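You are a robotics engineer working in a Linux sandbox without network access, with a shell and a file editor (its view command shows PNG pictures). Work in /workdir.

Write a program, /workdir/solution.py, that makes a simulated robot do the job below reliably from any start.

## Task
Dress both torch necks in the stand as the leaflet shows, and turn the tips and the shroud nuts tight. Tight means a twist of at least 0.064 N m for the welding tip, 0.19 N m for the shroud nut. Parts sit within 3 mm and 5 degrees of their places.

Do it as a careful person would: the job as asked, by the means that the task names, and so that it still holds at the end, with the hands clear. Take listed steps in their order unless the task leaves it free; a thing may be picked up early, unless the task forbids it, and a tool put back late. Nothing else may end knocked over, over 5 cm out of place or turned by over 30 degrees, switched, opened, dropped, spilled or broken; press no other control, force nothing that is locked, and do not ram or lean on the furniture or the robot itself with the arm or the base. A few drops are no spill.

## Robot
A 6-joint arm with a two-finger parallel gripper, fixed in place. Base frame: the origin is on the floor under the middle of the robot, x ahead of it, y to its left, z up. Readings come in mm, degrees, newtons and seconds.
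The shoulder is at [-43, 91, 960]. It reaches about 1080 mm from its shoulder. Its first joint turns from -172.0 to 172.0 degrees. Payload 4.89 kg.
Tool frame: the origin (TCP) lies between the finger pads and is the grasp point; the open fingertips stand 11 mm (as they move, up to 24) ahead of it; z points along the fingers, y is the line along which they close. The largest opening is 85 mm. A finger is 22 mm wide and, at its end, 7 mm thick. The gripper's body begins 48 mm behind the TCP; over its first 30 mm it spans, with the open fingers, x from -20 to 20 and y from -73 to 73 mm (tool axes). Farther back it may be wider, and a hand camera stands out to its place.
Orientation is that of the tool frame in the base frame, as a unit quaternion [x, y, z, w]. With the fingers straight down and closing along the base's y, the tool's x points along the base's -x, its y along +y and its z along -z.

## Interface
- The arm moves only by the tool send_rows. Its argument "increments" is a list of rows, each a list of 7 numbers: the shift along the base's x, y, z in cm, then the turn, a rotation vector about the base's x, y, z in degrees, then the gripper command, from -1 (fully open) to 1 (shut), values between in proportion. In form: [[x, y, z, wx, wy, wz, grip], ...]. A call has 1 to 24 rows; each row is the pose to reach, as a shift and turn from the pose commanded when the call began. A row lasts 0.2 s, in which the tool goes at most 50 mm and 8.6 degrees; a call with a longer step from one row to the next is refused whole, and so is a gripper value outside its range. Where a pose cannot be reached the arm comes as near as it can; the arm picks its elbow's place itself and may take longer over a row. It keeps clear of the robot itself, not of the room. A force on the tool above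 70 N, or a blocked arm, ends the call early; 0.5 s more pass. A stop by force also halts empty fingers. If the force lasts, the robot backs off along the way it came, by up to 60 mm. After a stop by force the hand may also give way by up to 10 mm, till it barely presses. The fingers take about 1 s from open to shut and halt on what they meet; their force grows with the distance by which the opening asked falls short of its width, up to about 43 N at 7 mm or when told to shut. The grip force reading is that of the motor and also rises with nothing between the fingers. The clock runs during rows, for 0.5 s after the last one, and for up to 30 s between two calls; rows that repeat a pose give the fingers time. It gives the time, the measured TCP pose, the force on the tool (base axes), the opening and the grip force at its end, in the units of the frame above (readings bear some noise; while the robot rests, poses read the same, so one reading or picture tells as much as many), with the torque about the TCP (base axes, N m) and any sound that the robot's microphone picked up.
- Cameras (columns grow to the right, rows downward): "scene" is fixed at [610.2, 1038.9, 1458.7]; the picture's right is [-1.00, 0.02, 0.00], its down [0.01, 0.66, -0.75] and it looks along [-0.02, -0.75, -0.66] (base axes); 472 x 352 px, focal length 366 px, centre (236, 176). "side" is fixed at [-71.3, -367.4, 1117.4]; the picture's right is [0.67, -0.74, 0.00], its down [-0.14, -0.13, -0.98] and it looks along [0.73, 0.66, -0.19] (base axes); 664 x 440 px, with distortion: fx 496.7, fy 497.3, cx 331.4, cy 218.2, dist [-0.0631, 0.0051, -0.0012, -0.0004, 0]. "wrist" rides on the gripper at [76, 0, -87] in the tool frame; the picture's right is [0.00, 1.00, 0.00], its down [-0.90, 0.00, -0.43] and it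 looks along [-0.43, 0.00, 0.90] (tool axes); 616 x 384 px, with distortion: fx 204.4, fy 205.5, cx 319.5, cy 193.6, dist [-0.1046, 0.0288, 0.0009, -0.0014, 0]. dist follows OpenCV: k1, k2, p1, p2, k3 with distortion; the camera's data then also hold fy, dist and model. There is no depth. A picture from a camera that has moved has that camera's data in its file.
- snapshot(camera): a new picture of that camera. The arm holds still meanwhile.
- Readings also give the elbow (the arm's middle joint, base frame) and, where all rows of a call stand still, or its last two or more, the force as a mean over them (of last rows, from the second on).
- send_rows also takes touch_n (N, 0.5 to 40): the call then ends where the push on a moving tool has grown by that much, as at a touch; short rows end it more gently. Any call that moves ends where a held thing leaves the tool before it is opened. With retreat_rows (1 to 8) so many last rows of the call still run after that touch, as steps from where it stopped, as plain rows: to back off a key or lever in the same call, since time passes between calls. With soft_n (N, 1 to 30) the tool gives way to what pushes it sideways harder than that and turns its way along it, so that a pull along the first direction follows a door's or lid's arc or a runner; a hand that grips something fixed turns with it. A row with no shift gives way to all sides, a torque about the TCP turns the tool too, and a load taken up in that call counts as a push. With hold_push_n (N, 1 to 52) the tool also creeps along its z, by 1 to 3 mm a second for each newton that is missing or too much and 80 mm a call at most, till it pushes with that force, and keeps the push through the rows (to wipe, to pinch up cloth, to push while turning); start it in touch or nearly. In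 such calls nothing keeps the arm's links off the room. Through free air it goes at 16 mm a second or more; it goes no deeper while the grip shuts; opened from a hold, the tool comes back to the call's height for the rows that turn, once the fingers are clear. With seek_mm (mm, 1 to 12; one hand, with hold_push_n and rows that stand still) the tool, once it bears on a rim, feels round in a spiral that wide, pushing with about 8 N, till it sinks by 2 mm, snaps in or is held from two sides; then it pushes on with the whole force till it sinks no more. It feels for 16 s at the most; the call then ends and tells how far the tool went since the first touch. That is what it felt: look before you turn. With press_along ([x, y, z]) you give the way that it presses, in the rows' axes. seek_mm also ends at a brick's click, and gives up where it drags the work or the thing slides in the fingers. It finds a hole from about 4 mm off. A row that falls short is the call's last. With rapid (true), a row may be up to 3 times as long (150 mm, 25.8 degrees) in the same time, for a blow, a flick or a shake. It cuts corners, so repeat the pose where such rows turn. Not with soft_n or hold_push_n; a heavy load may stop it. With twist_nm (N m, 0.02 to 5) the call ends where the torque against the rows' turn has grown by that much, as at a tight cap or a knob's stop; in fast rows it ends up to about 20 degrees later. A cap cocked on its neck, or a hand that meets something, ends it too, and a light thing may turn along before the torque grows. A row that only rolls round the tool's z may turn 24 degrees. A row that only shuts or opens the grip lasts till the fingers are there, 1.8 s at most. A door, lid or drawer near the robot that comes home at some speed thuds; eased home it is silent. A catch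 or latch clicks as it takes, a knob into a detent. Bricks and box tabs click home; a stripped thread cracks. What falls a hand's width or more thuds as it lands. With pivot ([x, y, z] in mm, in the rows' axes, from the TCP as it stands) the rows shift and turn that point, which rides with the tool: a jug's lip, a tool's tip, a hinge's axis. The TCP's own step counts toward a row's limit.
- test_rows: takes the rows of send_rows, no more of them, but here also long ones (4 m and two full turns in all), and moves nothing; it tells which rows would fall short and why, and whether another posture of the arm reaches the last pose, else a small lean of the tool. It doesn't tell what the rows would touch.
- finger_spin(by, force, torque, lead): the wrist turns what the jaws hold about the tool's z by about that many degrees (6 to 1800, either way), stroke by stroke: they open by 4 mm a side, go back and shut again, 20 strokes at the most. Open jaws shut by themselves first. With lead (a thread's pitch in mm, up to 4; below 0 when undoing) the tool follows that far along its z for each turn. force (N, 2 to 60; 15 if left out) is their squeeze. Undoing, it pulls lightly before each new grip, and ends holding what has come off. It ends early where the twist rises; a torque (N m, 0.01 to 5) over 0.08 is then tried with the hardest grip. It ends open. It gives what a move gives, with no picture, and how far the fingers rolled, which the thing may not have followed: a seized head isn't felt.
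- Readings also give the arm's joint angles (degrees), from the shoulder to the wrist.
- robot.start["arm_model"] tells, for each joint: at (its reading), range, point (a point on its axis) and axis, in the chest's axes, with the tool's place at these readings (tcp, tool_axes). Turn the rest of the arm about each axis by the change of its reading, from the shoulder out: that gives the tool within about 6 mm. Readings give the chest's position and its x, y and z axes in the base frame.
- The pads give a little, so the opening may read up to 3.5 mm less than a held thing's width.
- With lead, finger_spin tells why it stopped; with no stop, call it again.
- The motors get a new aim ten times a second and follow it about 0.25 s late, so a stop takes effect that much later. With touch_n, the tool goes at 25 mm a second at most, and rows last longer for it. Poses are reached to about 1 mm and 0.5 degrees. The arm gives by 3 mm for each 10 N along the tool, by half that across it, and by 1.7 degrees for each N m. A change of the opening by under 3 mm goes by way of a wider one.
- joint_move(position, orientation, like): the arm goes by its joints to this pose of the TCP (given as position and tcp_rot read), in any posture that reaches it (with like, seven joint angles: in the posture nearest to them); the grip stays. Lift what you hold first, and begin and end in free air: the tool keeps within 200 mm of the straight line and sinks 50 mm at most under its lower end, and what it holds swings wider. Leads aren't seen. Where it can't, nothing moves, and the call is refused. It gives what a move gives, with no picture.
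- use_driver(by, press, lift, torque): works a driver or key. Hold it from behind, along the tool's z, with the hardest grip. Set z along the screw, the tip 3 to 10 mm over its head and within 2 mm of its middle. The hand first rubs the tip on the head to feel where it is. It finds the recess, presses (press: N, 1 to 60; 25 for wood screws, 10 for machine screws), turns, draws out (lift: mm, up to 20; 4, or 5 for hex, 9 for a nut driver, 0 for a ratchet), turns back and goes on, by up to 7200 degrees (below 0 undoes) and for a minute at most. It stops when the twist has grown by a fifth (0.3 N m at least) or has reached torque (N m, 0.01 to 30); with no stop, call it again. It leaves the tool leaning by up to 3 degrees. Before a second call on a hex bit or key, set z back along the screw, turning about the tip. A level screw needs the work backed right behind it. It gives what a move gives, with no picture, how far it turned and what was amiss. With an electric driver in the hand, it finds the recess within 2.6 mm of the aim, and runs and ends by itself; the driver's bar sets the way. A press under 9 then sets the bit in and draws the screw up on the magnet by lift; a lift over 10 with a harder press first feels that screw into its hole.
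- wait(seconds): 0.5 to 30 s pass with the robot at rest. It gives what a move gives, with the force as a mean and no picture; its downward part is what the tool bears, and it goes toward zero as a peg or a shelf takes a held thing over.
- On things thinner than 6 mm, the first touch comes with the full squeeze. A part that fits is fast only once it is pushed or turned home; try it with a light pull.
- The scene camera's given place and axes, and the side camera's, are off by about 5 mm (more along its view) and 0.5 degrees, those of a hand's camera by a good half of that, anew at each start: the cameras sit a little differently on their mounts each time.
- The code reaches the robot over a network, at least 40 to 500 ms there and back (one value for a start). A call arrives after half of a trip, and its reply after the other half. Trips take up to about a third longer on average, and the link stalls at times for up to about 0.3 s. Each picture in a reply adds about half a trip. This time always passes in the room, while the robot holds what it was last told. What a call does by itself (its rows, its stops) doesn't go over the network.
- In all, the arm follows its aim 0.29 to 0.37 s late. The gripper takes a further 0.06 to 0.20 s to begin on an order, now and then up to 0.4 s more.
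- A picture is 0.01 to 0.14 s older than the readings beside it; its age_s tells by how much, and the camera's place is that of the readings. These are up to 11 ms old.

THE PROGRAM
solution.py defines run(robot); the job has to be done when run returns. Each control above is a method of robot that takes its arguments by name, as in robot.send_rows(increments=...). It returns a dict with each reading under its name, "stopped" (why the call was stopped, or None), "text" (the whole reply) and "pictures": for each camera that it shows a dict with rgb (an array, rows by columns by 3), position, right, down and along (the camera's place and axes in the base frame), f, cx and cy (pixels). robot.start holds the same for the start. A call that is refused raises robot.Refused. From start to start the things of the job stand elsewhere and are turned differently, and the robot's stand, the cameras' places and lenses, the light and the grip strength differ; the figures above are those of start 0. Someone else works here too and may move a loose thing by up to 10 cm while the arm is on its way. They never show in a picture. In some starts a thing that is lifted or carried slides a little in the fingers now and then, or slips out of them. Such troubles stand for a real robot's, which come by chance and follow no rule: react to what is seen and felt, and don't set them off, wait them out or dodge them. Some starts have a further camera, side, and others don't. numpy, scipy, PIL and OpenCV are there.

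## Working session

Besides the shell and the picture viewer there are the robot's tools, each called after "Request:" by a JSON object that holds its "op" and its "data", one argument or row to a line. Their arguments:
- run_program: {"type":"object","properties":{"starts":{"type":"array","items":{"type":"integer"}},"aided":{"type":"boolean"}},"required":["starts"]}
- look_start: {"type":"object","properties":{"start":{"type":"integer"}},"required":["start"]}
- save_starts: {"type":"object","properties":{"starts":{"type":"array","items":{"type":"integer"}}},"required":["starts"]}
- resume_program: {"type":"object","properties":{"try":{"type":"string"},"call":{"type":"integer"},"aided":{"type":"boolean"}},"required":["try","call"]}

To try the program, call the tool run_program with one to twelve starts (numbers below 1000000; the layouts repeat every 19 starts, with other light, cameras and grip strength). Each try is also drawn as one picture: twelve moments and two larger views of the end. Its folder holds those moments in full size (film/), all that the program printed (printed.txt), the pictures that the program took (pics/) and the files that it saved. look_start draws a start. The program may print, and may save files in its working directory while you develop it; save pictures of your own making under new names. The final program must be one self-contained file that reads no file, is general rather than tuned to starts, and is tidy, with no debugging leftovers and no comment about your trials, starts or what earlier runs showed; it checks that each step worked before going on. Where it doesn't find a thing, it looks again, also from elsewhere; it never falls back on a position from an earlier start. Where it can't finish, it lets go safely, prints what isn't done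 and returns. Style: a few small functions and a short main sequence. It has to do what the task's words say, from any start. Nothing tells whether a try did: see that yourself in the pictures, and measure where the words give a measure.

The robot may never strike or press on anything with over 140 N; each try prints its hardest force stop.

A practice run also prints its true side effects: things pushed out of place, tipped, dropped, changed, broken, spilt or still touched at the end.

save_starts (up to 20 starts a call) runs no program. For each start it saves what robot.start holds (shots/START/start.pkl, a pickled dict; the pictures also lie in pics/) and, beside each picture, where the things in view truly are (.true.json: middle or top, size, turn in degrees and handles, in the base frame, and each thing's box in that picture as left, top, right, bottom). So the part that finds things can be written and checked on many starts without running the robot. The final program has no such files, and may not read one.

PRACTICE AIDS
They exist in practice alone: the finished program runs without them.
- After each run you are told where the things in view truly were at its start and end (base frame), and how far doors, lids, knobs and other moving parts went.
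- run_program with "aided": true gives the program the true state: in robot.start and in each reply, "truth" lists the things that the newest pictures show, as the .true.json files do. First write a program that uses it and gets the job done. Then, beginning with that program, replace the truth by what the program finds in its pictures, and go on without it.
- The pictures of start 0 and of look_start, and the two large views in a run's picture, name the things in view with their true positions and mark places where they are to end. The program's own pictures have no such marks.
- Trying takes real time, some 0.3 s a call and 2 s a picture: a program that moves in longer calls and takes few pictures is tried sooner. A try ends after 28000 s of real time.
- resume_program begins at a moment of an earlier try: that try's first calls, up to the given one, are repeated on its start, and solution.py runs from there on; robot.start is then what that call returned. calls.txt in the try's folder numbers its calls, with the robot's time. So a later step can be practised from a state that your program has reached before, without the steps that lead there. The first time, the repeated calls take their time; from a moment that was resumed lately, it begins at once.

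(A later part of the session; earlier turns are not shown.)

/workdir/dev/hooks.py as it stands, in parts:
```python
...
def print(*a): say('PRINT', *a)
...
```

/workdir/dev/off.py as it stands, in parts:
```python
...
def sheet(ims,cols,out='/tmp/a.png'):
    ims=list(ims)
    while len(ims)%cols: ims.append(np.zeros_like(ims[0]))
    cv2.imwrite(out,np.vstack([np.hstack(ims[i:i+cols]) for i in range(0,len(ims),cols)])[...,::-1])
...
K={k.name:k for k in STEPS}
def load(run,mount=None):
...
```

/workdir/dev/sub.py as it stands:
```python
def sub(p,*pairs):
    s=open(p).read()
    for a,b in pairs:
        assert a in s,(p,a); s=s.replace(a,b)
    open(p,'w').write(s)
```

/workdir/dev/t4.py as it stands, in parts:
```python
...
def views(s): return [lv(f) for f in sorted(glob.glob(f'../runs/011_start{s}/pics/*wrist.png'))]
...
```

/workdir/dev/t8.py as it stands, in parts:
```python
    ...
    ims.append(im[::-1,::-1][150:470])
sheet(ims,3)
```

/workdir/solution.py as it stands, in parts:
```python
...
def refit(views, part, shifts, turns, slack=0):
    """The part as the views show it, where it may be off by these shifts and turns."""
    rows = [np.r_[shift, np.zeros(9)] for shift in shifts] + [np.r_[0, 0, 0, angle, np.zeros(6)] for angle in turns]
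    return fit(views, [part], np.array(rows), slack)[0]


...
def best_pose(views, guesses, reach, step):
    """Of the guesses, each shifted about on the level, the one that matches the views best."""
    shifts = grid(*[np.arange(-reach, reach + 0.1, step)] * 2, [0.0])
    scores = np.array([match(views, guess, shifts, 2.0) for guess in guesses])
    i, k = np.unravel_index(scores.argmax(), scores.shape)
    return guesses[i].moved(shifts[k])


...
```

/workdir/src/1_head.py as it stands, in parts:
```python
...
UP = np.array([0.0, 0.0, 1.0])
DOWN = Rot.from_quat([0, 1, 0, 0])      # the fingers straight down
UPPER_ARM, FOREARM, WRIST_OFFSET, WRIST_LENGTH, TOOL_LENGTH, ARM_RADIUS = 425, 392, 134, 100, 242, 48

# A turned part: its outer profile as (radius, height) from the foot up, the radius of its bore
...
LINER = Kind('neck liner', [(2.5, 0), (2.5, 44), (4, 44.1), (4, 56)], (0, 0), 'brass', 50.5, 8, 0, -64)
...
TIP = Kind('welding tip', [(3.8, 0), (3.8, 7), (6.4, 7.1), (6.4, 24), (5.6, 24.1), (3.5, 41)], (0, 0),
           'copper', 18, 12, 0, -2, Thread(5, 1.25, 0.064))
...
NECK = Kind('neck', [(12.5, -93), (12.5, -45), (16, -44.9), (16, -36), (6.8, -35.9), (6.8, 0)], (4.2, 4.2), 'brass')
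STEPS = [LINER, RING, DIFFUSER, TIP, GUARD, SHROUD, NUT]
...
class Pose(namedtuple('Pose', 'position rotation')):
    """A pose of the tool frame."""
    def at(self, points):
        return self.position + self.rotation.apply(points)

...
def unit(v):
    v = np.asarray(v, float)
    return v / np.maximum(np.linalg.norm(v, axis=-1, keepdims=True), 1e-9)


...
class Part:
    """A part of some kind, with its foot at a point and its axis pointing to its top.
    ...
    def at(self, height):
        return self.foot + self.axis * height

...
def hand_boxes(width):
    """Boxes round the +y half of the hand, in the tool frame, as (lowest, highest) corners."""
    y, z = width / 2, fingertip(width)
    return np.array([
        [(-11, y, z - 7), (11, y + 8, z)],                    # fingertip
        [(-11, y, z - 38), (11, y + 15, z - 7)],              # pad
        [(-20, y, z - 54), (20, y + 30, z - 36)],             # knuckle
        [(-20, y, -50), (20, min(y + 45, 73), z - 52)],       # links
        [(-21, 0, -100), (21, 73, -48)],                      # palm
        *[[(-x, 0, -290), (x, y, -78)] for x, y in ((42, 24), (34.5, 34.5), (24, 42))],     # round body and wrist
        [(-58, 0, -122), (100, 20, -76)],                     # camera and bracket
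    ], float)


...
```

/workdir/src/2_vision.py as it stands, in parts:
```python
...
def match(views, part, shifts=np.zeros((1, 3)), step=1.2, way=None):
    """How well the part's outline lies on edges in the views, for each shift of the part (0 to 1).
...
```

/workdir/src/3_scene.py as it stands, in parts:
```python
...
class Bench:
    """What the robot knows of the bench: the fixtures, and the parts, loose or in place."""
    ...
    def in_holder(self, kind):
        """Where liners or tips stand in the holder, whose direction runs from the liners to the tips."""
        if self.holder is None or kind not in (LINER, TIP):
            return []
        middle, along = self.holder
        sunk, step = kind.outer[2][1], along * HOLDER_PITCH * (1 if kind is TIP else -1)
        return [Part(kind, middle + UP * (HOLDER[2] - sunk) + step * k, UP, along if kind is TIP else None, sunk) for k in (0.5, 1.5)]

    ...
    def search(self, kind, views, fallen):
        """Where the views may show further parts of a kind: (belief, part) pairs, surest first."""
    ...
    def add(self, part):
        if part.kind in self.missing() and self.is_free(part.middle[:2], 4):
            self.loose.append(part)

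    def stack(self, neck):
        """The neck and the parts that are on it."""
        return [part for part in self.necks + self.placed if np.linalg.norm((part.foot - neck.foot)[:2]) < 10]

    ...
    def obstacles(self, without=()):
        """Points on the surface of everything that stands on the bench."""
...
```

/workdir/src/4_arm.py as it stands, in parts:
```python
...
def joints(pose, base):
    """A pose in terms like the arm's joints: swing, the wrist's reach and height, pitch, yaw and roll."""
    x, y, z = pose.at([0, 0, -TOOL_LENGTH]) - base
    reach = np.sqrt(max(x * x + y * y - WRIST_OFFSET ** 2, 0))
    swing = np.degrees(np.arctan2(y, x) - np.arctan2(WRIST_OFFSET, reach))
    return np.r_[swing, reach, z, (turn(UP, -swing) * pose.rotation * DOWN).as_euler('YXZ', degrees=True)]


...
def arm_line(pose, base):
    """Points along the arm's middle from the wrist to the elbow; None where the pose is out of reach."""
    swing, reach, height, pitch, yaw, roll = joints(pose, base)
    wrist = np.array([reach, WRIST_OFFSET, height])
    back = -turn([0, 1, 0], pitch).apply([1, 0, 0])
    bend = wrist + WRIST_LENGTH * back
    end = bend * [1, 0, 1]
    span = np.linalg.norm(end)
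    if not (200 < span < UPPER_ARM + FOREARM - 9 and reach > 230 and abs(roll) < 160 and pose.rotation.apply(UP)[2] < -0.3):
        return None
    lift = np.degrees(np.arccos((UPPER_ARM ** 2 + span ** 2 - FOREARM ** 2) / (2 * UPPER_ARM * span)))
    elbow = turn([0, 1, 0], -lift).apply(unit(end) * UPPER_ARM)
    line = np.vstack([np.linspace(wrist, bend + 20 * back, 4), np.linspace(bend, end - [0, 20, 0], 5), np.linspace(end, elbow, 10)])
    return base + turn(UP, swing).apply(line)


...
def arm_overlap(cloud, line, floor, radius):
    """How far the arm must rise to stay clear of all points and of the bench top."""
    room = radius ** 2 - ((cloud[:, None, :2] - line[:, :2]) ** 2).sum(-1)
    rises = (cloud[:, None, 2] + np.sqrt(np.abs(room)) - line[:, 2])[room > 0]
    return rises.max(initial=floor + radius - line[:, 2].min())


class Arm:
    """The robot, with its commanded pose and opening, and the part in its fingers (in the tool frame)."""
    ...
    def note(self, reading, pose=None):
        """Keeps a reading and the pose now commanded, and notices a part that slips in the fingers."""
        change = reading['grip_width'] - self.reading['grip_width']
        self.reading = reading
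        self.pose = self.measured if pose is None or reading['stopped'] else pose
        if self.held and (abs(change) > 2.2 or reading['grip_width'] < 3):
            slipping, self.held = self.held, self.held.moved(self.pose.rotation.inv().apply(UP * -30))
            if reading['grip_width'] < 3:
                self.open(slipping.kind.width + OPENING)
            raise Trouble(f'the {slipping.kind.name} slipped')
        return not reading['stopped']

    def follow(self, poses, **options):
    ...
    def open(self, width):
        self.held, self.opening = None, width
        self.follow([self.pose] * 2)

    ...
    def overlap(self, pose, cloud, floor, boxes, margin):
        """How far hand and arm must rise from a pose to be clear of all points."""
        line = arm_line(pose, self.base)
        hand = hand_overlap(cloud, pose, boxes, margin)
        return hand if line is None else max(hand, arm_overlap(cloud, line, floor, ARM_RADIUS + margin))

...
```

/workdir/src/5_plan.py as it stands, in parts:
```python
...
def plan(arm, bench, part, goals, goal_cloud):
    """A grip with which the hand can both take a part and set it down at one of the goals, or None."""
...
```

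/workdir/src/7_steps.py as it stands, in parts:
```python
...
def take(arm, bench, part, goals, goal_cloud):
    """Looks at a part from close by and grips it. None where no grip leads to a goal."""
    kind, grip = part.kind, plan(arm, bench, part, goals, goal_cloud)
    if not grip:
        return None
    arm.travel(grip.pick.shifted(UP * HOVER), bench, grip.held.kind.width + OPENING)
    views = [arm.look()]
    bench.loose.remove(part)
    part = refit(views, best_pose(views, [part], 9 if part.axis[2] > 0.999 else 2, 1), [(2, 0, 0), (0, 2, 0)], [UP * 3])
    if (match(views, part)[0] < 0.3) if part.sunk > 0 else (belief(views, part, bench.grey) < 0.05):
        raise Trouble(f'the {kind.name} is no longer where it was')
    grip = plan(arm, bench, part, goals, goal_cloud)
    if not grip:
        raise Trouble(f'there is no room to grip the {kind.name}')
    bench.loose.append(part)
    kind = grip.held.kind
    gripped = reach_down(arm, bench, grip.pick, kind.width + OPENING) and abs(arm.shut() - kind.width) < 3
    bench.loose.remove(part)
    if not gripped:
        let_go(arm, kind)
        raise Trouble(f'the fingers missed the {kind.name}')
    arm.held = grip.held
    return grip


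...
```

```bash
cd /workdir && cat > dev/t35.py <<'E'
exec(open('/workdir/dev/off.py').read())
import re
run='027_start90'
f=open(f'/workdir/runs/{run}/views.pk','rb')
while True:
    d=pickle.load(f)
    if d['t']>938: break
class R: start=pickle.load(open(f'/workdir/shots/{90%19}/start.pkl','rb'))
arm=Arm(R); print(arm.base)
rot=Rot.from_quat(d['q']); pose=Pose(np.array([884.8,597.8,778.6]),rot)
print(joints(pose,arm.base)); line=arm_line(pose,arm.base); print(line)
for t in d['truth']: print(t['name'],t.get('centre'),t.get('size'))
print(R.start['text'][:1500])
E
OMP_NUM_THREADS=1 python3 dev/t35.py; ls runs/027_start90/pics | tail -3; ls runs/027_start90/film; ls shots/14 shots/14/pics
```

```text
[ 60.1   0.1 960.1]
[ 30.42 879.29  16.42 -34.2   -8.57 -12.58]
[[ 750.54  560.81  976.52]
 [ 722.01  544.06  954.03]
 [ 693.48  527.32  931.55]
 [ 664.95  510.57  909.06]
 [ 679.22  518.94  920.31]
 [ 698.71  485.74  920.31]
 [ 718.2   452.54  920.31]
 [ 737.69  419.34  920.31]
 [ 757.18  386.13  920.31]
 [ 747.06  403.38  920.31]
 [ 710.93  382.18  932.24]
 [ 674.81  360.97  944.18]
 [ 638.68  339.76  956.11]
 [ 602.56  318.56  968.04]
 [ 566.44  297.35  979.98]
 [ 530.31  276.14  991.91]
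 [ 494.19  254.94 1003.85]
 [ 458.07  233.73 1015.78]
 [ 421.94  212.52 1027.72]]
neck liner [770.0, 340.0, 840.0] [8.0, 8.0, 56.0]
insulator ring [892.0, 600.0, 747.0] [22.0, 22.0, 14.0]
gas diffuser [682.0, 477.0, 750.0] [22.0, 22.0, 20.0]
spatter guard [648.0, 622.0, 747.0] [22.0, 22.0, 14.0]
gas shroud [734.0, 238.0, 776.0] [32.0, 32.0, 73.0]
neck liner [770.0, 460.0, 840.0] [8.0, 8.0, 56.0]
insulator ring [770.0, 460.0, 847.0] [22.0, 22.0, 14.0]
gas diffuser [774.0, 588.0, 750.0] [22.0, 22.0, 20.0]
spatter guard [844.0, 531.0, 747.0] [22.0, 22.0, 14.0]
gas shroud [705.0, 152.0, 776.0] [32.0, 32.0, 73.0]
welding tip [830.0, 122.0, 802.0] [14.0, 12.0, 41.0]
shroud nut [854.0, -25.0, 748.0] [41.0, 41.0, 15.0]
welding tip [830.0, 77.0, 802.0] [14.0, 12.0, 41.0]
shroud nut [608.0, -17.0, 748.0] [41.0, 41.0, 15.0]
leaflet [1004.0, 322.0, 873.0] [420.0, 193.0, 265.0]
t: 0.0
position: [390.8, 313.3, 1045.7]
tcp_rot: [0.0, 1.0, 0.0, 0.0]
contact_force: [0.0, -0.2, 0.6]
moment: [-0.01, 0.05, -0.02]
grip_width: 85.3
grasp_force: 0.1
joint angles: [26.3, -6.1, 0.0, 110.1, 104.0, 90.0, 26.3]
elbow: [17.6, -12.2, 1385.6]
chest position: [0.1, 0.1, 960.1]
chest axes: [[1.0, 0.0, 0.0], [0.0, 1.0, 0.0], [0.0, 0.0, 1.0]]
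988_wrist.png
996_wrist.json
996_wrist.png
00_0s.png
01_49s.png
02_103s.png
03_249s.png
04_409s.png
05_628s.png
06_860s.png
07_1061s.png
08_1321s.png
09_1811s.png
10_2278s.png
11_2805s.png
shots/14:
pics
start.pkl

shots/14/pics:
000_scene.json
000_scene.png
000_scene.true.json
000_side.json
000_side.png
000_side.true.json
000_wrist.json
000_wrist.png
000_wrist.true.json
```

```bash
cd /workdir && cat > dev/t36.py <<'E'
exec(open('/workdir/dev/off.py').read())
ims=[]
for s in (14,0,3,7):
    st=pickle.load(open(f'/workdir/shots/{s}/start.pkl','rb'))
    class R: start=st
    arm=Arm(R); line=arm_line(arm.pose,arm.base); p=st['pictures']['scene']
    A=np.array([p['right'],p['down'],p['along']]); S=3
    def pr(x):
        q=(np.array(x)-p['position'])@A.T; return (q[...,:2]/q[...,2:]*p['f']+[p['cx'],p['cy']])*S+(S-1)/2, p['f']*S/q[...,2]
    im=cv2.resize(p['rgb'],None,fx=S,fy=S,interpolation=cv2.INTER_CUBIC)
    uv,sc=pr(line)
    for u,k in zip(uv,sc): cv2.circle(im,tuple(np.round(u).astype(int).tolist()),int(48*k),(0,255,0),1)
    c=uv[8].astype(int); im=cv2.copyMakeBorder(im,300,300,300,300,0)[c[1]+300-220:c[1]+300+260,c[0]+300-280:c[0]+300+280]
    ims.append(im)
sheet(ims,2)
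E
OMP_NUM_THREADS=1 python3 dev/t36.py
```

```text
Traceback (most recent call last):
  File "/workdir/dev/t36.py", line 15, in <module>
    sheet(ims,2)
    ~~~~~^^^^^^^
  File "<string>", line 23, in sheet
ValueError: all the input array dimensions except for the concatenation axis must match exactly, but along dimension 0, the array at index 0 has size 480 and the array at index 1 has size 0
```

View /tmp/a.png

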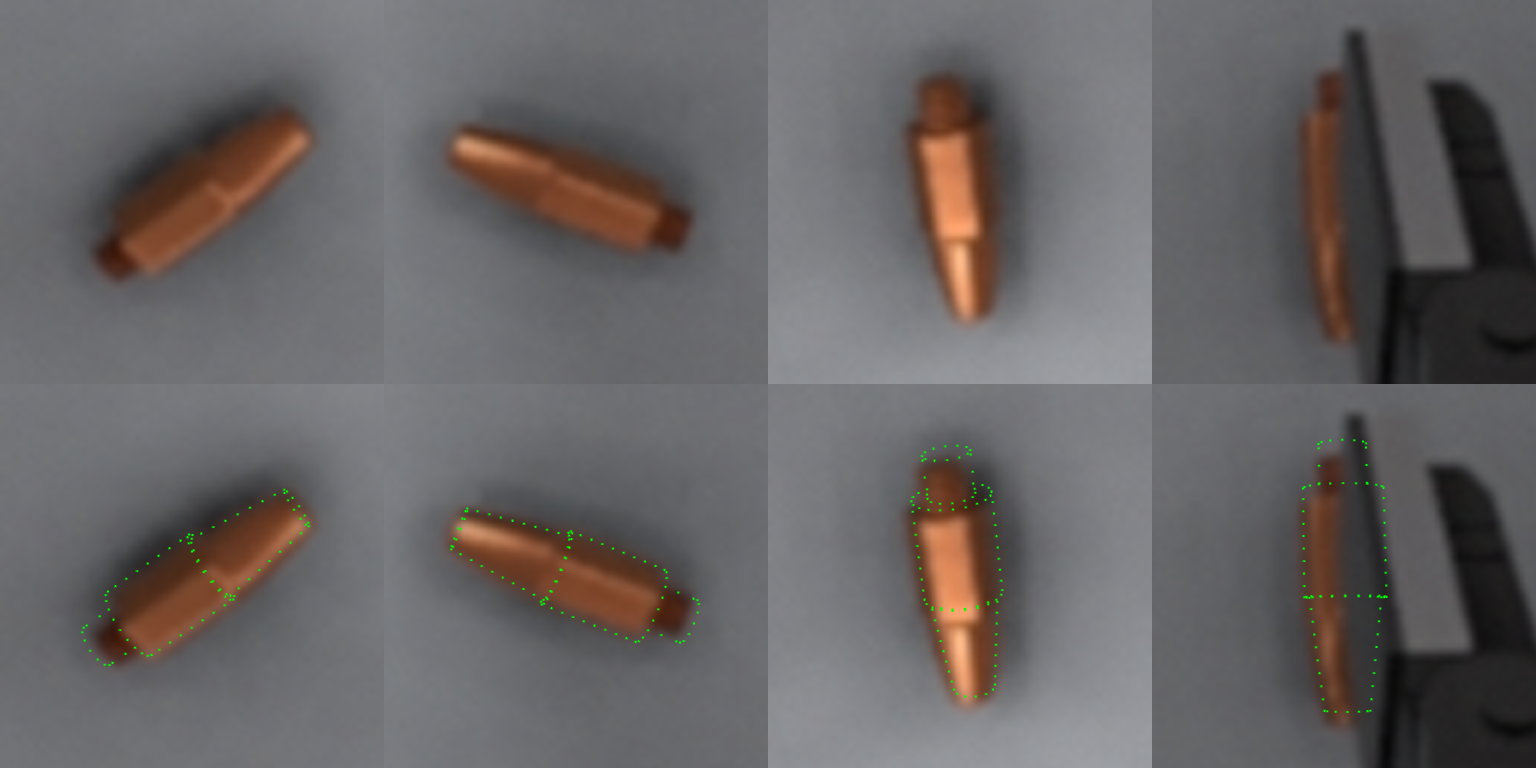

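```bash
cd /workdir && python3 - <<'E'
import re
s=open('dev/t36.py').read()
s=s.replace("c=uv[8].astype(int); im=cv2.copyMakeBorder(im,300,300,300,300,0)[c[1]+300-220:c[1]+300+260,c[0]+300-280:c[0]+300+280]","c=uv[8]; print(c); im=cv2.warpAffine(im,np.array([[1,0,300-c[0]],[0,1,200-c[1]]]),(600,460))")
s=s.replace("(14,0,3,7)","(14,0,3,7,5,9)").replace("sheet(ims,2)","sheet(ims,3)")
open('dev/t36.py','w').write(s)
E
OMP_NUM_THREADS=1 python3 dev/t36.py
```

```text
[1486.32 -149.49]
[1216.   -229.25]
[292.96  -5.75]
[1288.76 -159.64]
[1679.99 -225.02]
[ 68.63 204.83]
```

View /workdir/runs/027_start90/film/06_860s.png

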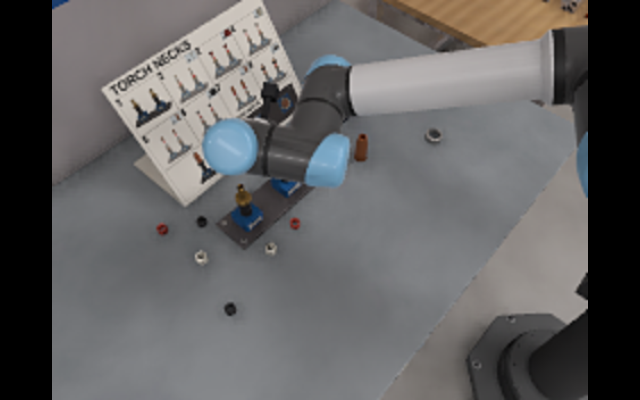

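```bash
cd /workdir && cat dev/t28.py | head -40; cat dev/sub.py; python3 -c "
import json
for c in ('scene','side','wrist'):
    T=json.load(open(f'shots/14/pics/000_{c}.true.json')); print(c, type(T), len(T)); 
print(json.dumps(json.load(open('shots/14/pics/000_scene.true.json')))[:1800])"
```

```text
"offline look_again: t28.py RUN t0 kind"
exec(open('/workdir/dev/off.py').read())
import re,time
def bench_of(run,V):
    L=open(f'/workdir/runs/{run}/log.txt').read(); b=Bench(); b.find_grey(V[:7]); f=lambda s:np.array(s.replace(',',' ').split(),float)
    m=re.search(r'necks True \[(.*?)\] \[(.*?)\]',L); b.necks=[Part(NECK,f(m[1])),Part(NECK,f(m[2]))]; b.height=b.necks[0].foot[2]-136
    a=[f(x) for x in re.findall(r'array\(\[(.*?)\]\)',re.search('survey.*',L)[0])]; b.holder=(a[0],unit(a[1])); b.leaflet=(a[2],unit(a[3]))
    b.find_top(V[:7],np.array([60,0,960.])); return b
if __name__=='__main__':
  for spec in sys.argv[1:]:
    run,t0,kind=spec.split(','); t0=float(t0); kind=eval(kind); V=None; V=load(run); b=bench_of(run,V)
    vs=[v for v in V if v.d['t']>t0 and v.d['tag']==['look_again','look']][:3]
    T=[(t['centre'],t['tilt']) for v in vs[:1] for t in v.d['truth'] if t['name']==kind.name]
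    t=time.time(); r=b.search(kind,b.past_necks(vs),True); print(run,T,'%.0fs'%(time.time()-t),[(round(float(s),2),p.middle.round().tolist(),round(float(p.axis[2]),1)) for s,p in r[:5]])
    iv=[v for v in V if v.d['t']>t0 and 'inspect' in v.d['tag']][:3]
    g=[p for s,p in r if s>0.1 and np.linalg.norm((p.middle-iv[0].pose.position)[:2])<40] if iv else []
    if g:
        views_round=lambda *a:iv; b.add=lambda p:print('   inspect',p.middle.round(1),p.axis.round(2),belief(iv,p,b.grey),match(iv,p)); LIKELY=-1; inspect(None,b,g[0])
def sub(p,*pairs):
    s=open(p).read()
    for a,b in pairs:
        assert a in s,(p,a); s=s.replace(a,b)
    open(p,'w').write(s)
scene <class 'dict'> 2
side <class 'dict'> 2
wrist <class 'dict'> 2
{"time_s": 0.0, "things": [{"name": "neck liner", "centre": [832.0, 212.0, 772.0], "size": [8.0, 8.0, 56.0], "yaw": -91.0, "tilt": 0, "foot_top_z": [744.0, 800.0]}, {"name": "insulator ring", "centre": [892.0, 600.0, 747.0], "size": [22.0, 22.0, 14.0], "yaw": -103.0, "tilt": 0, "foot_top_z": [740.0, 754.0], "box": [93, 255, 105, 267]}, {"name": "gas diffuser", "centre": [682.0, 477.0, 750.0], "size": [22.0, 22.0, 20.0], "yaw": 20.0, "tilt": 0, "foot_top_z": [740.0, 760.0], "box": [207, 239, 218, 252]}, {"name": "spatter guard", "centre": [648.0, 622.0, 747.0], "size": [22.0, 22.0, 14.0], "yaw": -88.0, "tilt": 0, "foot_top_z": [740.0, 754.0], "box": [193, 307, 205, 320]}, {"name": "gas shroud", "centre": [734.0, 238.0, 776.0], "size": [32.0, 32.0, 73.0], "yaw": -178.0, "tilt": 0, "foot_top_z": [740.0, 813.0], "box": [226, 137, 239, 164]}, {"name": "neck liner", "centre": [831.0, 167.0, 772.0], "size": [8.0, 8.0, 56.0], "yaw": -91.0, "tilt": 0, "foot_top_z": [744.0, 800.0]}, {"name": "insulator ring", "centre": [689.0, 397.0, 747.0], "size": [22.0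, 22.0, 14.0], "yaw": -21.0, "tilt": 0, "foot_top_z": [740.0, 754.0], "box": [219, 209, 229, 221]}, {"name": "gas diffuser", "centre": [774.0, 588.0, 750.0], "size": [22.0, 22.0, 20.0], "yaw": 76.0, "tilt": 0, "foot_top_z": [740.0, 760.0], "box": [145, 268, 157, 282]}, {"name": "spatter guard", "centre": [844.0, 531.0, 747.0], "size": [22.0, 22.0, 14.0], "yaw": -129.0, "tilt": 0, "foot_top_z": [740.0, 754.0], "box": [130, 235, 141, 247]}, {"name": "gas shroud", "centre": [705.0, 152.0, 776.0], "size": [32.0, 32.0, 73.0], "yaw": -175.0, "tilt": 0, "foot_top_z": [740.0, 813.0], "box": [250, 116, 263, 143]}, {"name": "welding tip", "centre": [830.0, 122.0, 802.0], "size": [14.0, 12.0, 41.0], "yaw": -1.0, "tilt": 0, "foot_top_z": [78
```

```bash
cd /workdir && python3 - <<'E'
import json,glob,re,numpy as np
seen={}
for d in sorted(glob.glob('runs/02[0-7]_start*')):
    s=int(d.split('start')[1]); 
    try: L=open(d+'/log.txt').read()
    except: continue
    if 'survey: missing' in L: seen.setdefault(s%19,[]).append(d[5:])
for k in sorted(seen): print(k,seen[k])
T=json.load(open('shots/14/pics/000_scene.true.json'))['things']
print([(t['name'],t['centre'],t['yaw']) for t in T][10:])
E
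```

```text
0 ['022_start57', '023_start57', '024_start57', '026_start76']
1 ['022_start58', '023_start58', '024_start58', '026_start77', '027_start96']
2 ['020_start40', '022_start59', '025_start40', '026_start78']
3 ['021_start41', '022_start41', '023_start41', '024_start41', '026_start79']
4 ['021_start42', '023_start42', '024_start42', '026_start80']
5 ['026_start81']
6 ['020_start44', '020_start63', '026_start82']
7 ['025_start45', '025_start64', '027_start83']
8 ['021_start46', '023_start46', '024_start46', '025_start65', '027_start84']
9 ['021_start47', '023_start47', '024_start47', '025_start66', '027_start85']
10 ['021_start48', '022_start48', '025_start67', '027_start86']
11 ['025_start68', '026_start87']
12 ['020_start50', '025_start69', '027_start88']
13 ['025_start70', '026_start70', '027_start89']
14 ['027_start90']
15 ['020_start53', '023_start53', '024_start53', '025_start72', '027_start91']
16 ['020_start54', '026_start73', '027_start92']
17 ['020_start55', '022_start55', '026_start74', '027_start93']
18 ['020_start56', '023_start56', '024_start56', '026_start75', '027_start94']
[('welding tip', [830.0, 122.0, 802.0], -1.0), ('shroud nut', [854.0, -25.0, 748.0], -37.0), ('welding tip', [830.0, 77.0, 802.0], -1.0), ('shroud nut', [608.0, -17.0, 748.0], 135.0)]
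```

```bash
cd /workdir && python3 - <<'E'
exec(open('dev/sub.py').read())
sub('src/4_arm.py',
("    line = np.vstack([np.linspace(wrist, bend + 20 * back, 4), np.linspace(bend, end - [0, 20, 0], 5), np.linspace(end, elbow, 10)])\n",
"""    cap = np.array([0, -HOUSING, 0])
    line = np.vstack([np.linspace(wrist, bend + HOUSING * back, 6), np.linspace(bend, end + cap, 7),
                      np.linspace(end, elbow, 12), np.linspace(end, elbow, 12) + cap])
"""),
("arm_overlap(cloud, line, floor, ARM_RADIUS + margin))","arm_overlap(cloud, line, floor, ARM_RADIUS + max(margin, 6)))"),
("        return not reading['stopped']\n","        return not reading['stopped'] and 'leant on' not in reading['text']\n"),
('"""Points along the arm\'s middle from the wrist to the elbow; None where the pose is out of reach."""','"""Points along the arm from the wrist to the elbow, joint housings included; None where the pose is out of reach."""'),
)
sub('src/1_head.py',
("UPPER_ARM, FOREARM, WRIST_OFFSET, WRIST_LENGTH, TOOL_LENGTH, ARM_RADIUS = 425, 392, 134, 100, 242, 48\n",
"UPPER_ARM, FOREARM, WRIST_OFFSET, WRIST_LENGTH, TOOL_LENGTH = 425, 392, 134, 100, 242\nARM_RADIUS, HOUSING = 48, 45            # the joints' housings jut out this much further\n"),
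("[[(-x, 0, -290), (x, y, -78)]","[[(-x, 0, -305), (x, y, -78)]"))
E
cat > dev/t37.py <<'E'
"offline plans for all normal layouts"
exec(open('/workdir/dev/off.py').read())
import re,time
RUN={}
for d in sorted(glob.glob('/workdir/runs/02[5-9]_start*')):
    if 'survey: missing []' in open(d+'/log.txt').read(): RUN[int(d.split('start')[1])%19]=d
def layout(s):
    class R: start=pickle.load(open(f'/workdir/shots/{s}/start.pkl','rb'))
    arm=Arm(R); L=open(RUN[s]+'/log.txt').read(); b=Bench(); f=lambda s:np.array(s.replace(',',' ').split(),float)
    m=re.search(r'necks True \[(.*?)\] \[(.*?)\]',L); b.necks=[Part(NECK,f(m[1])),Part(NECK,f(m[2]))]; b.height=b.necks[0].foot[2]-136
    a=[f(x) for x in re.findall(r'array\(\[(.*?)\]\)',re.search('survey.*',L)[0])]; b.holder=(a[0],unit(a[1])); b.leaflet=(a[2],unit(a[3]))
    b.loose=b.in_holder(LINER)+b.in_holder(TIP)
    fh=open(RUN[s]+'/views.pk','rb'); T=[t for _ in range(7) for t in pickle.load(fh)['truth']]
    for t in T:
        if t['name'] in K and K[t['name']] not in (LINER,TIP):
            b.add(Part(K[t['name']],np.array(t['centre'])-UP*K[t['name']].outer[-1][1]/2))
    return arm,b
if __name__=='__main__':
  for s in map(int,sys.argv[1:]):
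    arm,b=layout(s); out=[]; t=time.time()
    for k in STEPS:
        for n in b.necks:
            goal=Part(k,n.at(k.seat)); parts=sorted((p for p in b.loose if p.kind is k),key=lambda p:np.linalg.norm(p.middle-goal.middle))
            for p in parts:
                g=plan(arm,b,p,[goal],b.obstacles(b.stack(n)))
                if g: break
                out.append(f'NONE {k.name} {p.middle.round()}')
            if g:
                lean=np.degrees(np.arcsin(abs(g.held.axis[0])))
                cl=[(np.linalg.norm(c[:,None]-arm_line(q,arm.base),axis=-1).min()-48) for q,c in ((g.pick,b.obstacles([p])),(g.put,b.obstacles()))]
                if lean>1 or min(cl)<25: out.append(f'{k.name} {p.middle[:2].round()} lean {lean:.0f} clear {cl[0]:.0f} {cl[1]:.0f}')
                arm.pose=g.put
            b.loose.remove(p); b.placed.append(Part(k,n.at(k.seat-(k.thread.depth if k.thread else 0))))
    print(s,'%.0fs'%(time.time()-t),b.necks[0].foot[:2].round(),b.necks[1].foot[:2].round(),*out,sep='\n     ' if out else ' ',flush=True)
E
export OMP_NUM_THREADS=1; (python3 dev/t37.py 0 1 2 3 4 5 6 7 8 9 > /tmp/o1 2>&1 &  python3 dev/t37.py 10 11 12 13 14 15 16 17 18 > /tmp/o2 2>&1; wait); cat /tmp/o1 /tmp/o2
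```

```text
Still running in the background as job /tmp/bash_jobs.1000/3c10344ad9f5 (pid 9020).
```

```bash
cat /tmp/o1 /tmp/o2; ps aux | grep t37 | head
```

```text
0
     62s
     [820. 360.]
     [820. 240.]
     gas diffuser [909. 380.] lean 10 clear 71 199
     spatter guard [854. 538.] lean 15 clear 30 182
1
     53s
     [721. 310.]
     [721. 191.]
     gas shroud [781. 280.] lean 10 clear 102 187
2
     56s
     [670. 410.]
     [670. 290.]
     spatter guard [792. 617.] lean 15 clear 34 186
3
     56s
     [820. 261.]
     [820. 140.]
     insulator ring [958. 488.] lean 30 clear 8 183
4
     56s
     [720. 460.]
     [720. 340.]
     gas diffuser [762. 702.] lean 20 clear 37 199
     spatter guard [760. 623.] lean 10 clear 33 181
5 61s [770. 360.] [770. 240.]
6
     71s
     [720. 310.]
     [720. 190.]
     shroud nut [786. 331.] lean 5 clear 51 145
7
     60s
     [770. 410.]
     [770. 290.]
     gas diffuser [903. 374.] lean 5 clear 81 200
     spatter guard [702. 703.] lean 10 clear 74 185
8
     58s
     [770. 260.]
     [770. 139.]
     insulator ring [850. 268.] lean 10 clear 99 184
     gas shroud [ 956. -190.] lean 5 clear 197 187
9
     49s
     [769. 310.]
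     [769. 190.]
     insulator ring [904. 344.] lean 5 clear 76 184
10
     62s
     [770. 460.]
     [770. 340.]
     gas diffuser [830. 549.] lean 10 clear 68 199
11
     60s
     [ 905. -184.]
     [ 821. -269.]
     insulator ring [1052.   41.] lean 20 clear 62 185
     shroud nut [ 719. -646.] lean 5 clear 163 145
12
     58s
     [720. 360.]
     [720. 240.]
     gas diffuser [804. 646.] lean 20 clear 47 199
     spatter guard [798. 364.] lean 5 clear 59 184
13 54s [669. 310.] [669. 190.]
14
     60s
     [770. 460.]
     [770. 340.]
     insulator ring [892. 600.] lean 30 clear 6 183
     gas diffuser [774. 588.] lean 5 clear 81 200
     spatter guard [844. 531.] lean 10 clear 30 182
15
     62s
     [720. 361.]
     [720. 241.]
     spatter guard [804. 629.] lean 15 clear 25 186
16
     59s
     [670. 360.]
     [670. 240.]
     spatter guard [700. 653.] lean 5 clear 62 184
     shroud nut [592. 247.] lean 5 clear 81 145
17
     58s
     [ 835. -325.]
     [ 750. -410.]
     spatter guard [ 943. -369.] lean 15 clear 26 186
     spatter guard [1052. -164.] lean 25 clear 25 187
18 57s [720. 311.] [720. 190.]
agent     9046  0.0  0.0   4320  2640 ?        S    06:50   0:00 grep t37
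```

```bash
cd /workdir && for d in runs/027_start*; do if grep -q "DEV DROP welding" $d/log.txt; then echo "== $d"; awk '/## welding/{p=1} /## spatter/{p=0} p' $d/log.txt | grep -vE "REPLY|spin|search" | cut -c1-150 | head -60; fi; done | head -170
```

```text
== runs/027_start83
 628.2 ## welding tip real 721
 628.2  plan axis [ 0.  0. -1.] w 12 roll 97 159
 637.5   match 0.47 welding tip [807.7  14.2 801.3] ax [0. 0. 1.] TRUE d=[-0.3  0.2 -0.7] tilt 0
 637.5  plan axis [ 0.  0. -1.] w 12 roll 97 99
 665.8   held [0. 0. 0.] TRUE d=[ 0.5  0.4 -0.1] tilt 0
 670.0   entered [0. 0.] F [-0.93  1.83  2.56]
 670.0   lowered [770.1 410.1 911.7] F [-0.93  1.83  2.56]
 793.0    tighten True 13 [-0.07, 0.02, 0.05, 0.07, 0.06, 0.12, 0.13, 0.13, 0.22] w 12.1
 797.0 ## welding tip real 859
 797.0  plan axis [ 0.  0. -1.] w 12 roll -19 -27
 806.3   match 0.47 welding tip [784.2 -25.1 801.3] ax [0. 0. 1.] TRUE d=[ 0.2 -1.1 -0.7] tilt 0
 806.3  plan axis [ 0.  0. -1.] w 12 roll -19 -12
 822.0 DEV DROP welding tip [792.99 151.46 864.48]
 823.8 PRINT Trying again: dev drop.
 834.7   on neck False
 889.0   belief 0.41 welding tip [795.2 112.  761.8] ax [-0.02 -0.01  1.  ] TRUE d=[ 0.2 -0.   1.8] tilt 0
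 889.0 add True welding tip [795.2 112.  761.8] ax [-0.02 -0.01  1.  ] TRUE d=[ 0.2 -0.   1.8] tilt 0
 889.0  plan axis [ 0. -0. -1.] w 12 roll 122 123
 900.8   belief 0.38 welding tip [795.  112.1 761.8] ax [-0.02 -0.01  1.  ] TRUE d=[0.  0.1 1.8] tilt 0
 900.8  plan axis [ 0.  0. -1.] w 12 roll 122 123
 924.6   held [0. 0. 0.] TRUE d=[-0.5 -0.7  1.2] tilt 1
 928.6   entered [0. 0.] F [-0.13  1.29  4.03]
 928.6   lowered [770.1 289.9 913. ] F [-0.13  1.29  4.03]
1049.2    tighten True 11 [-0.02, -0.08, -0.05, -0.09, -0.06, 0.09, 0.08, 0.13, 0.23] w 12.3
== runs/027_start84
1013.3 ## welding tip real 1265
1013.3  plan axis [ 0.  0. -1.] w 12 roll 122 125
1021.4   match 0.43 welding tip [814.  -78.2 801.4] ax [0. 0. 1.] TRUE d=[ 0.  -0.2 -0.6] tilt 0
1021.4  plan axis [ 0.  0. -1.] w 12 roll 122 125
1036.0 DEV DROP welding tip [815.02  57.71 839.58]
1038.0 PRINT Trying again: dev drop.
1047.0   on neck False
1110.3   belief 0.00 welding tip [ 802.8 -153.3  744.8] ax [ 1.   -0.07 -0.06] TRUE d=[ -1.2 -31.3 -57.2] tilt 0
1136.5   belief 0.40 welding tip [817.8  -6.7 809. ] ax [-0.   -0.01  1.  ] TRUE d=[-0.2 -0.7  1. ] tilt 0
1136.5 add True welding tip [817.8  -6.7 809. ] ax [-0.   -0.01  1.  ] TRUE d=[-0.2 -0.7  1. ] tilt 0
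1136.5  plan axis [-0. -0. -1.] w 12 roll -124 -115
1146.3   belief 0.39 welding tip [817.2  -7.  809. ] ax [-0.   -0.01  1.  ] TRUE d=[-0.8 -1.   1. ] tilt 0
1146.3  plan axis [ 0.  0. -1.] w 12 roll -124 -130
1171.3   held [0. 0. 0.] TRUE d=[-0.5 -0.7  0.5] tilt 1
1175.7   entered [0. 0.] F [-1.04 -0.64  3.51]
1175.7   lowered [769.5 259.3 912.2] F [-1.04 -0.64  3.51]
1305.9    tighten True 10 [-0.07, -0.11, -0.05, 0.05, 0.12, 0.13, 0.11, 0.11, 0.22] w 12.4
1310.0 ## welding tip real 1549
1310.0  plan axis [ 0.  0. -1.] w 12 roll 6 -15
1319.0   match 0.48 welding tip [ 803.3 -122.7  801.4] ax [0. 0. 1.] TRUE d=[-0.7 -0.7 -0.6] tilt 0
1319.0  plan axis [ 0.  0. -1.] w 12 roll 6 -0
1343.1   held [0. 0. 0.] TRUE d=[-0.   0.1 -0.6] tilt 0
1347.4   entered [0. 0.] F [0.32 1.26 2.8 ]
1347.4   lowered [770.  139.9 911.7] F [0.32 1.26 2.8 ]
1471.0    tighten True 6 [-0.03, 0.12, 0.1, 0.13, 0.13, 0.26] w 12.4
== runs/027_start85
 576.9 ## welding tip real 715
 576.9  plan axis [ 0.  0. -1.] w 12 roll 120 136
 584.1   match 0.42 welding tip [861.  -43.7 801.7] ax [0. 0. 1.] TRUE d=[-1.   0.3 -0.3] tilt 0
 584.1  plan axis [ 0.  0. -1.] w 12 roll 120 121
 608.4   held [0. 0. 0.] TRUE d=[-0.4  0.3 -0. ] tilt 0
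 611.7   entered [0. 0.] F [2.25 0.89 2.51]
 611.7   lowered [769.6 310.3 911.8] F [2.25 0.89 2.51]
 727.9    tighten True 5 [-0.08, -0.03, 0.0, 0.21, 0.32] w 12.6
 731.9 ## welding tip real 848
 731.9  plan axis [ 0.  0. -1.] w 12 roll 3 -4
 739.9   match 0.47 welding tip [851.6 -88.6 801.7] ax [0. 0. 1.] TRUE d=[-0.4 -0.6 -0.3] tilt 0
 739.9  plan axis [ 0.  0. -1.] w 12 roll 3 11
 756.0 DEV DROP welding tip [793.76 138.67 889.38]
 757.9 PRINT Trying again: dev drop.
 767.0   on neck False
 825.2   belief 0.35 welding tip [849.5  89.4 746.6] ax [ 0.3  -0.95  0.03] TRUE d=[-0.5 -0.6  0.6] tilt 90
 825.2 add True welding tip [849.5  89.4 746.6] ax [ 0.3  -0.95  0.03] TRUE d=[-0.5 -0.6  0.6] tilt 90
 825.2  plan NONE welding tip [849.5  89.4 746.6] ax [ 0.3  -0.95  0.03]
 825.2  plan axis [ 0.98 -0.    0.17] w 12 roll 107 68
 838.2   belief 0.37 welding tip [849.6  88.9 746.6] ax [ 0.3  -0.95  0.03] TRUE d=[-0.4 -1.1  0.6] tilt 90
 838.2  plan axis [0.98 0.   0.17] w 12 roll 107 68
 891.4   belief 0.36 welding tip [568.6  20.2 747.3] ax [-0.5  -0.86  0.04] TRUE d=[-1.4 -0.8  1.3] tilt 90
 891.4 add True welding tip [568.6  20.2 747.3] ax [-0.5  -0.86  0.04] TRUE d=[-1.4 -0.8  1.3] tilt 90
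 891.4  plan axis [-0.71 -0.   -0.71] w 12 roll -86 -75
 907.4   belief 0.27 welding tip [568.5  19.1 747.3] ax [-0.52 -0.86  0.04] TRUE d=[-1.5 -1.9  1.3] tilt 90
 907.4  plan axis [-0.71 -0.   -0.71] w 12 roll -87 -75
 943.6   held [0. 0. 0.] TRUE d=[1.1 2.9 1.6] tilt 3
1015.0 PRINT Trying again: the welding tip doesn't go onto the neck.
1032.0   on neck False
1084.0   belief 0.35 welding tip [568.2  20.9 747.2] ax [-0.53 -0.85  0.03] TRUE d=[-0.8 -0.1  1.2] tilt 90
1084.0 add True welding tip [568.2  20.9 747.2] ax [-0.53 -0.85  0.03] TRUE d=[-0.8 -0.1  1.2] tilt 90
1084.0  plan axis [ 0.71  0.   -0.71] w 12 roll 95 126
1100.8   belief 0.32 welding tip [567.3  19.3 747.2] ax [-0.53 -0.85  0.03] TRUE d=[-1.7 -1.7  1.2] tilt 90
1100.8  plan axis [ 0.71 -0.   -0.71] w 12 roll 95 105
1137.6   held [0. 0. 0.] TRUE d=[-2.6  1.7  2.7] tilt 3
1209.8 PRINT Trying again: the welding tip doesn't go onto the neck.
1223.8   on neck False
1280.3   belief 0.35 welding tip [568.9  22.8 747.3] ax [-0.49 -0.87  0.03] TRUE d=[-1.1 -0.2  1.3] tilt 90
1280.3 add True welding tip [568.9  22.8 747.3] ax [-0.49 -0.87  0.03] TRUE d=[-1.1 -0.2  1.3] tilt 90
1280.3  plan axis [ 0.71 -0.   -0.71] w 12 roll 99 126
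1295.0   belief 0.33 welding tip [567.8  20.6 747.3] ax [-0.49 -0.87  0.03] TRUE d=[-2.2 -2.4  1.3] tilt 90
1295.0  plan axis [ 0.71 -0.   -0.71] w 12 roll 99 105
1331.5   held [0. 0. 0.] TRUE d=[-2.8  1.1  3.6] tilt 3
1337.3 PRINT Trying again: the welding tip slipped.
1346.5   on neck True
1480.3    tighten True 3 [0.11, 0.12, 0.22] w 11.9
== runs/027_start86
 757.8 ## welding tip real 917
 757.8  plan axis [ 0.  0. -1.] w 12 roll 69 81
 765.1   match 0.40 welding tip [889.5 127.4 801.6] ax [0. 0. 1.] TRUE d=[ 0.5  1.4 -0.4] tilt 0
 765.1  plan axis [ 0.  0. -1.] w 12 roll 69 66
 778.6 DEV DROP welding tip [856.42 273.69 826.28]
 780.5 PRINT Trying again: dev drop.
 789.5   on neck False
 849.1   belief 0.38 welding tip [783.  180.8 746.8] ax [0.6  0.8  0.04] TRUE d=[ 0.  -0.2  0.8] tilt 90
 849.1 add True welding tip [783.  180.8 746.8] ax [0.6  0.8  0.04] TRUE d=[ 0.  -0.2  0.8] tilt 90
 849.1  plan axis [-0.91 -0.   -0.42] w 12 roll 42 134
 864.8   belief 0.40 welding tip [783.4 181.8 746.8] ax [0.59 0.81 0.04] TRUE d=[0.4 0.8 0.8] tilt 90
 864.8  plan axis [-0.91  0.   -0.42] w 12 roll 42 26
 893.2   held [0. 0. 0.] TRUE d=[-0.2 -0.9  1.7] tilt 3
 896.9   entered [0. 0.] F [ 0.57 -0.45  4.04]
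 896.9   lowered [759.5 441.9 899.6] F [ 0.57 -0.45  4.04]
1036.1    tighten True 2 [0.14, 0.28] w 12.1
1040.2 ## welding tip real 1186
1040.2  plan axis [ 0.  0. -1.] w 12 roll 13 -1
1048.1   match 0.47 welding tip [897.1  82.5 801.6] ax [0. 0. 1.] TRUE d=[ 0.1  0.5 -0.4] tilt 0
1048.1  plan axis [ 0.  0. -1.] w 12 roll 13 14
1059.5 DEV DROP welding tip [872.11 156.07 839.78]
1061.4 PRINT Trying again: dev drop.
1072.6   on neck False
1125.2   belief 0.38 welding tip [911.9 112.8 795.1] ax [-0.44  0.9  -0.  ] TRUE d=[-0.1  0.8  1.1] tilt 90
1125.2 add True welding tip [911.9 112.8 795.1] ax [-0.44  0.9  -0.  ] TRUE d=[-0.1  0.8  1.1] tilt 90
1125.2  plan axis [-0.71 -0.   -0.71] w 12 roll 112 126
1138.1   belief 0.31 welding tip [913.1 114.8 795.1] ax [-0.46  0.89 -0.  ] TRUE d=[1.1 2.8 1.1] tilt 90
1138.1  plan axis [-0.71  0.   -0.71] w 12 roll 113 109
1167.6   held [0. 0. 0.] TRUE d=[ 2.3 -1.2  1.7] tilt 1
1233.6 PRINT Trying again: the welding tip doesn't go onto the neck.
1241.5   on neck False
1295.2   belief 0.31 welding tip [966.4 117.  747. ] ax [ 0.11 -0.99  0.  ] TRUE d=[ 0.4 -0.   1. ] tilt 90
1295.2 add True welding tip [966.4 117.  747. ] ax [ 0.11 -0.99  0.  ] TRUE d=[ 0.4 -0.   1. ] tilt 90
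1295.2  plan NONE welding tip [966.4 117.  747. ] ax [ 0.11 -0.99  0.  ]
1295.2  plan axis [-0. -1.  0.] w 41 roll 8 -16
1311.0   belief 0.29 welding tip [966.4 117.  747. ] ax [ 0.1  -0.99  0.  ] TRUE d=[ 0.4 -0.   1. ] tilt 90
1311.0  plan axis [-0. -1. -0.] w 41 roll 7 -16
1364.9   belief 0.37 welding tip [606.3 231.4 747.5] ax [-0.18 -0.98  0.03] TRUE d=[-0.7  0.4  1.5] tilt 90
1364.9 add True welding tip [606.3 231.4 747.5] ax [-0.18 -0.98  0.03] TRUE d=[-0.7  0.4  1.5] tilt 90
1364.9  plan axis [-0.71 -0.   -0.71] w 12 roll -93 126
1387.4   belief 0.24 welding tip [610.3 229.2 747.5] ax [-0.17 -0.98  0.03] TRUE d=[ 3.3 -1.8  1.5] tilt 90
1387.4  plan axis [-0.71 -0.   -0.71] w 12 roll -92 -90
1405.6 PRINT Trying again: the fingers missed the welding tip.
1422.9   on neck False
1482.3   belief 0.37 welding tip [605.1 232.1 747.2] ax [-0.24 -0.97  0.01] TRUE d=[0.1 0.1 1.2] tilt 90
1482.3 add True welding tip [605.1 232.1 747.2] ax [-0.24 -0.97  0.01] TRUE d=[0.1 0.1 1.2] tilt 90
1482.3  plan axis [-0.71 -0.   -0.71] w 12 roll -97 126
1505.8   belief 0.34 welding tip [604.7 231.  747.2] ax [-0.27 -0.96  0.01] TRUE d=[-0.3 -1.   1.2] tilt 90
1505.8  plan axis [-0.71 -0.   -0.71] w 12 roll -99 -90
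1540.2   held [0. 0. 0.] TRUE d=[0.3 3.1 0.8] tilt 1
1557.9 PRINT Trying again: the welding tip slipped.
1573.0   on neck True
1719.7    tighten True 11 [0.01, -0.01, -0.01, -0.05, -0.06, -0.06, 0.05, 0.22, 0.4] w 11.8
== runs/027_start88
 593.3 ## welding tip real 665
 593.3  plan axis [ 0.  0. -1.] w 12 roll 45 27
 601.5   match 0.47 welding tip [802.4 100.5 801.5] ax [0. 0. 1.] TRUE d=[ 0.4  0.5 -0.5] tilt 0
 601.5  plan axis [ 0.  0. -1.] w 12 roll 45 42
 619.2 DEV DROP welding tip [768.97 246.91 912.18]
 621.4 PRINT Trying again: dev drop.
 631.1   on neck False
 706.0   belief 0.37 welding tip [785.9 235.7 746.1] ax [0.21 0.98 0.06] TRUE d=[ 0.9 -0.3  0.1] tilt 90
 706.0 add True welding tip [785.9 235.7 746.1] ax [0.21 0.98 0.06] TRUE d=[ 0.9 -0.3  0.1] tilt 90
 706.0  plan NONE welding tip [785.9 235.7 746.1] ax [0.21 0.98 0.06]
 706.0  plan axis [ 0.  0. -1.] w 12 roll 108 117
 721.8   match 0.48 welding tip [788.4  57.8 801.5] ax [0. 0. 1.] TRUE d=[ 0.4  0.8 -0.5] tilt 0
 721.8  plan axis [ 0.  0. -1.] w 12 roll 108 102
 749.9   held [0. 0. 0.] TRUE d=[-0.5  0.1  0.5] tilt 0
 754.7   entered [0. 0.] F [-2.8  -0.04  2.  ]
 754.7   lowered [719.9 360.4 911.7] F [-2.8  -0.04  2.  ]
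 885.8    tighten True 13 [0.02, 0.04, 0.08, 0.09, 0.08, 0.06, 0.11, 0.11, 0.22] w 12.2
```

```bash
cd /workdir && python3 - <<'E'
import glob,re,numpy as np
f=lambda s:np.array(s.split(),float)
R={}
for d in sorted(glob.glob('runs/02[4-7]_start*')):
    last=None
    for l in open(d+'/log.txt'):
        m=re.match(r'\s*[\d.]+ add True (.*?) \[(.*?)\] ax \[(.*?)\] TRUE d=\[(.*?)\]',l)
        if m: last=(m[1],f(m[2]),f(m[3]),f(m[4])); continue
        m=re.match(r'\s*[\d.]+\s+belief ([\d.]+) (.*?) \[(.*?)\] ax \[(.*?)\] TRUE d=\[(.*?)\]',l)
        if m and last and m[2]==last[0] and np.linalg.norm(f(m[3])-last[1])<8:
            if last[2][2]<0.99: R.setdefault(m[2],[]).append((round(np.linalg.norm(last[3][:2]),1),round(np.linalg.norm(f(m[5])[:2]),1),float(m[1])))
            last=None
for k,v in R.items(): print(k,np.mean(v,0).round(2),[(float(a),float(b),c) for a,b,c in v])
E
```

```text
gas diffuser [1.3  2.5  0.58] [(1.3, 2.5, 0.58)]
welding tip [0.66 2.13 0.32] [(0.7, 0.9, 0.38), (0.8, 2.1, 0.28), (0.2, 0.9, 0.39), (1.4, 1.6, 0.35), (0.8, 1.2, 0.37), (1.6, 2.4, 0.27), (0.8, 2.4, 0.32), (1.1, 3.3, 0.33), (0.2, 0.9, 0.4), (0.8, 3.0, 0.31), (0.4, 0.4, 0.29), (0.8, 3.8, 0.24), (0.1, 1.0, 0.34), (0.8, 1.2, 0.37), (1.0, 0.8, 0.27), (0.4, 1.7, 0.27), (0.3, 0.4, 0.39), (0.6, 7.9, 0.18), (0.4, 6.1, 0.24), (0.4, 1.7, 0.21), (0.3, 0.6, 0.37), (0.7, 2.5, 0.37)]
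gas shroud [0.66 1.2  0.47] [(0.4, 1.2, 0.39), (0.9, 0.9, 0.54), (0.6, 1.6, 0.4), (0.7, 0.7, 0.5), (0.7, 1.6, 0.53)]
neck liner [37.21 37.87  0.48] [(256.8, 257.4, 0.29), (257.4, 254.2, 0.0), (0.1, 0.1, 0.54), (0.7, 1.1, 0.58), (1.1, 1.5, 0.58), (1.1, 0.9, 0.52), (0.8, 1.1, 0.56), (0.6, 2.1, 0.53), (0.5, 0.7, 0.5), (0.2, 3.0, 0.55), (0.7, 2.0, 0.56), (0.4, 3.5, 0.4), (0.4, 0.6, 0.57), (0.2, 2.0, 0.57)]
shroud nut [0.83 1.83 0.49] [(0.5, 1.2, 0.64), (1.1, 2.5, 0.4), (0.9, 1.8, 0.44)]
insulator ring [0.4  0.7  0.56] [(0.4, 0.1, 0.56), (0.4, 1.3, 0.55)]
```

```bash
cd /workdir && python3 - <<'E'
exec(open('dev/sub.py').read())
sub('src/7_steps.py',
("""    part = refit(views, best_pose(views, [part], 9 if part.axis[2] > 0.999 else 2, 1), [(2, 0, 0), (0, 2, 0)], [UP * 3])
""","""    if part.axis[2] > 0.999:
        part = refit(views, best_pose(views, [part], 9, 1), [(2, 0, 0), (0, 2, 0)], [UP * 3])
"""))
E
./build.sh dev/hooks.py; cat build.sh; python3 -c "import ast;ast.parse(open('solution.py').read())"
```

```text
1356 solution.py
#!/bin/bash
# build.sh [extra files]: final = no args
cd /workdir; cat src/[1-9]_*.py "$@" > solution.py; python3 -m py_compile solution.py && wc -l solution.py
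```

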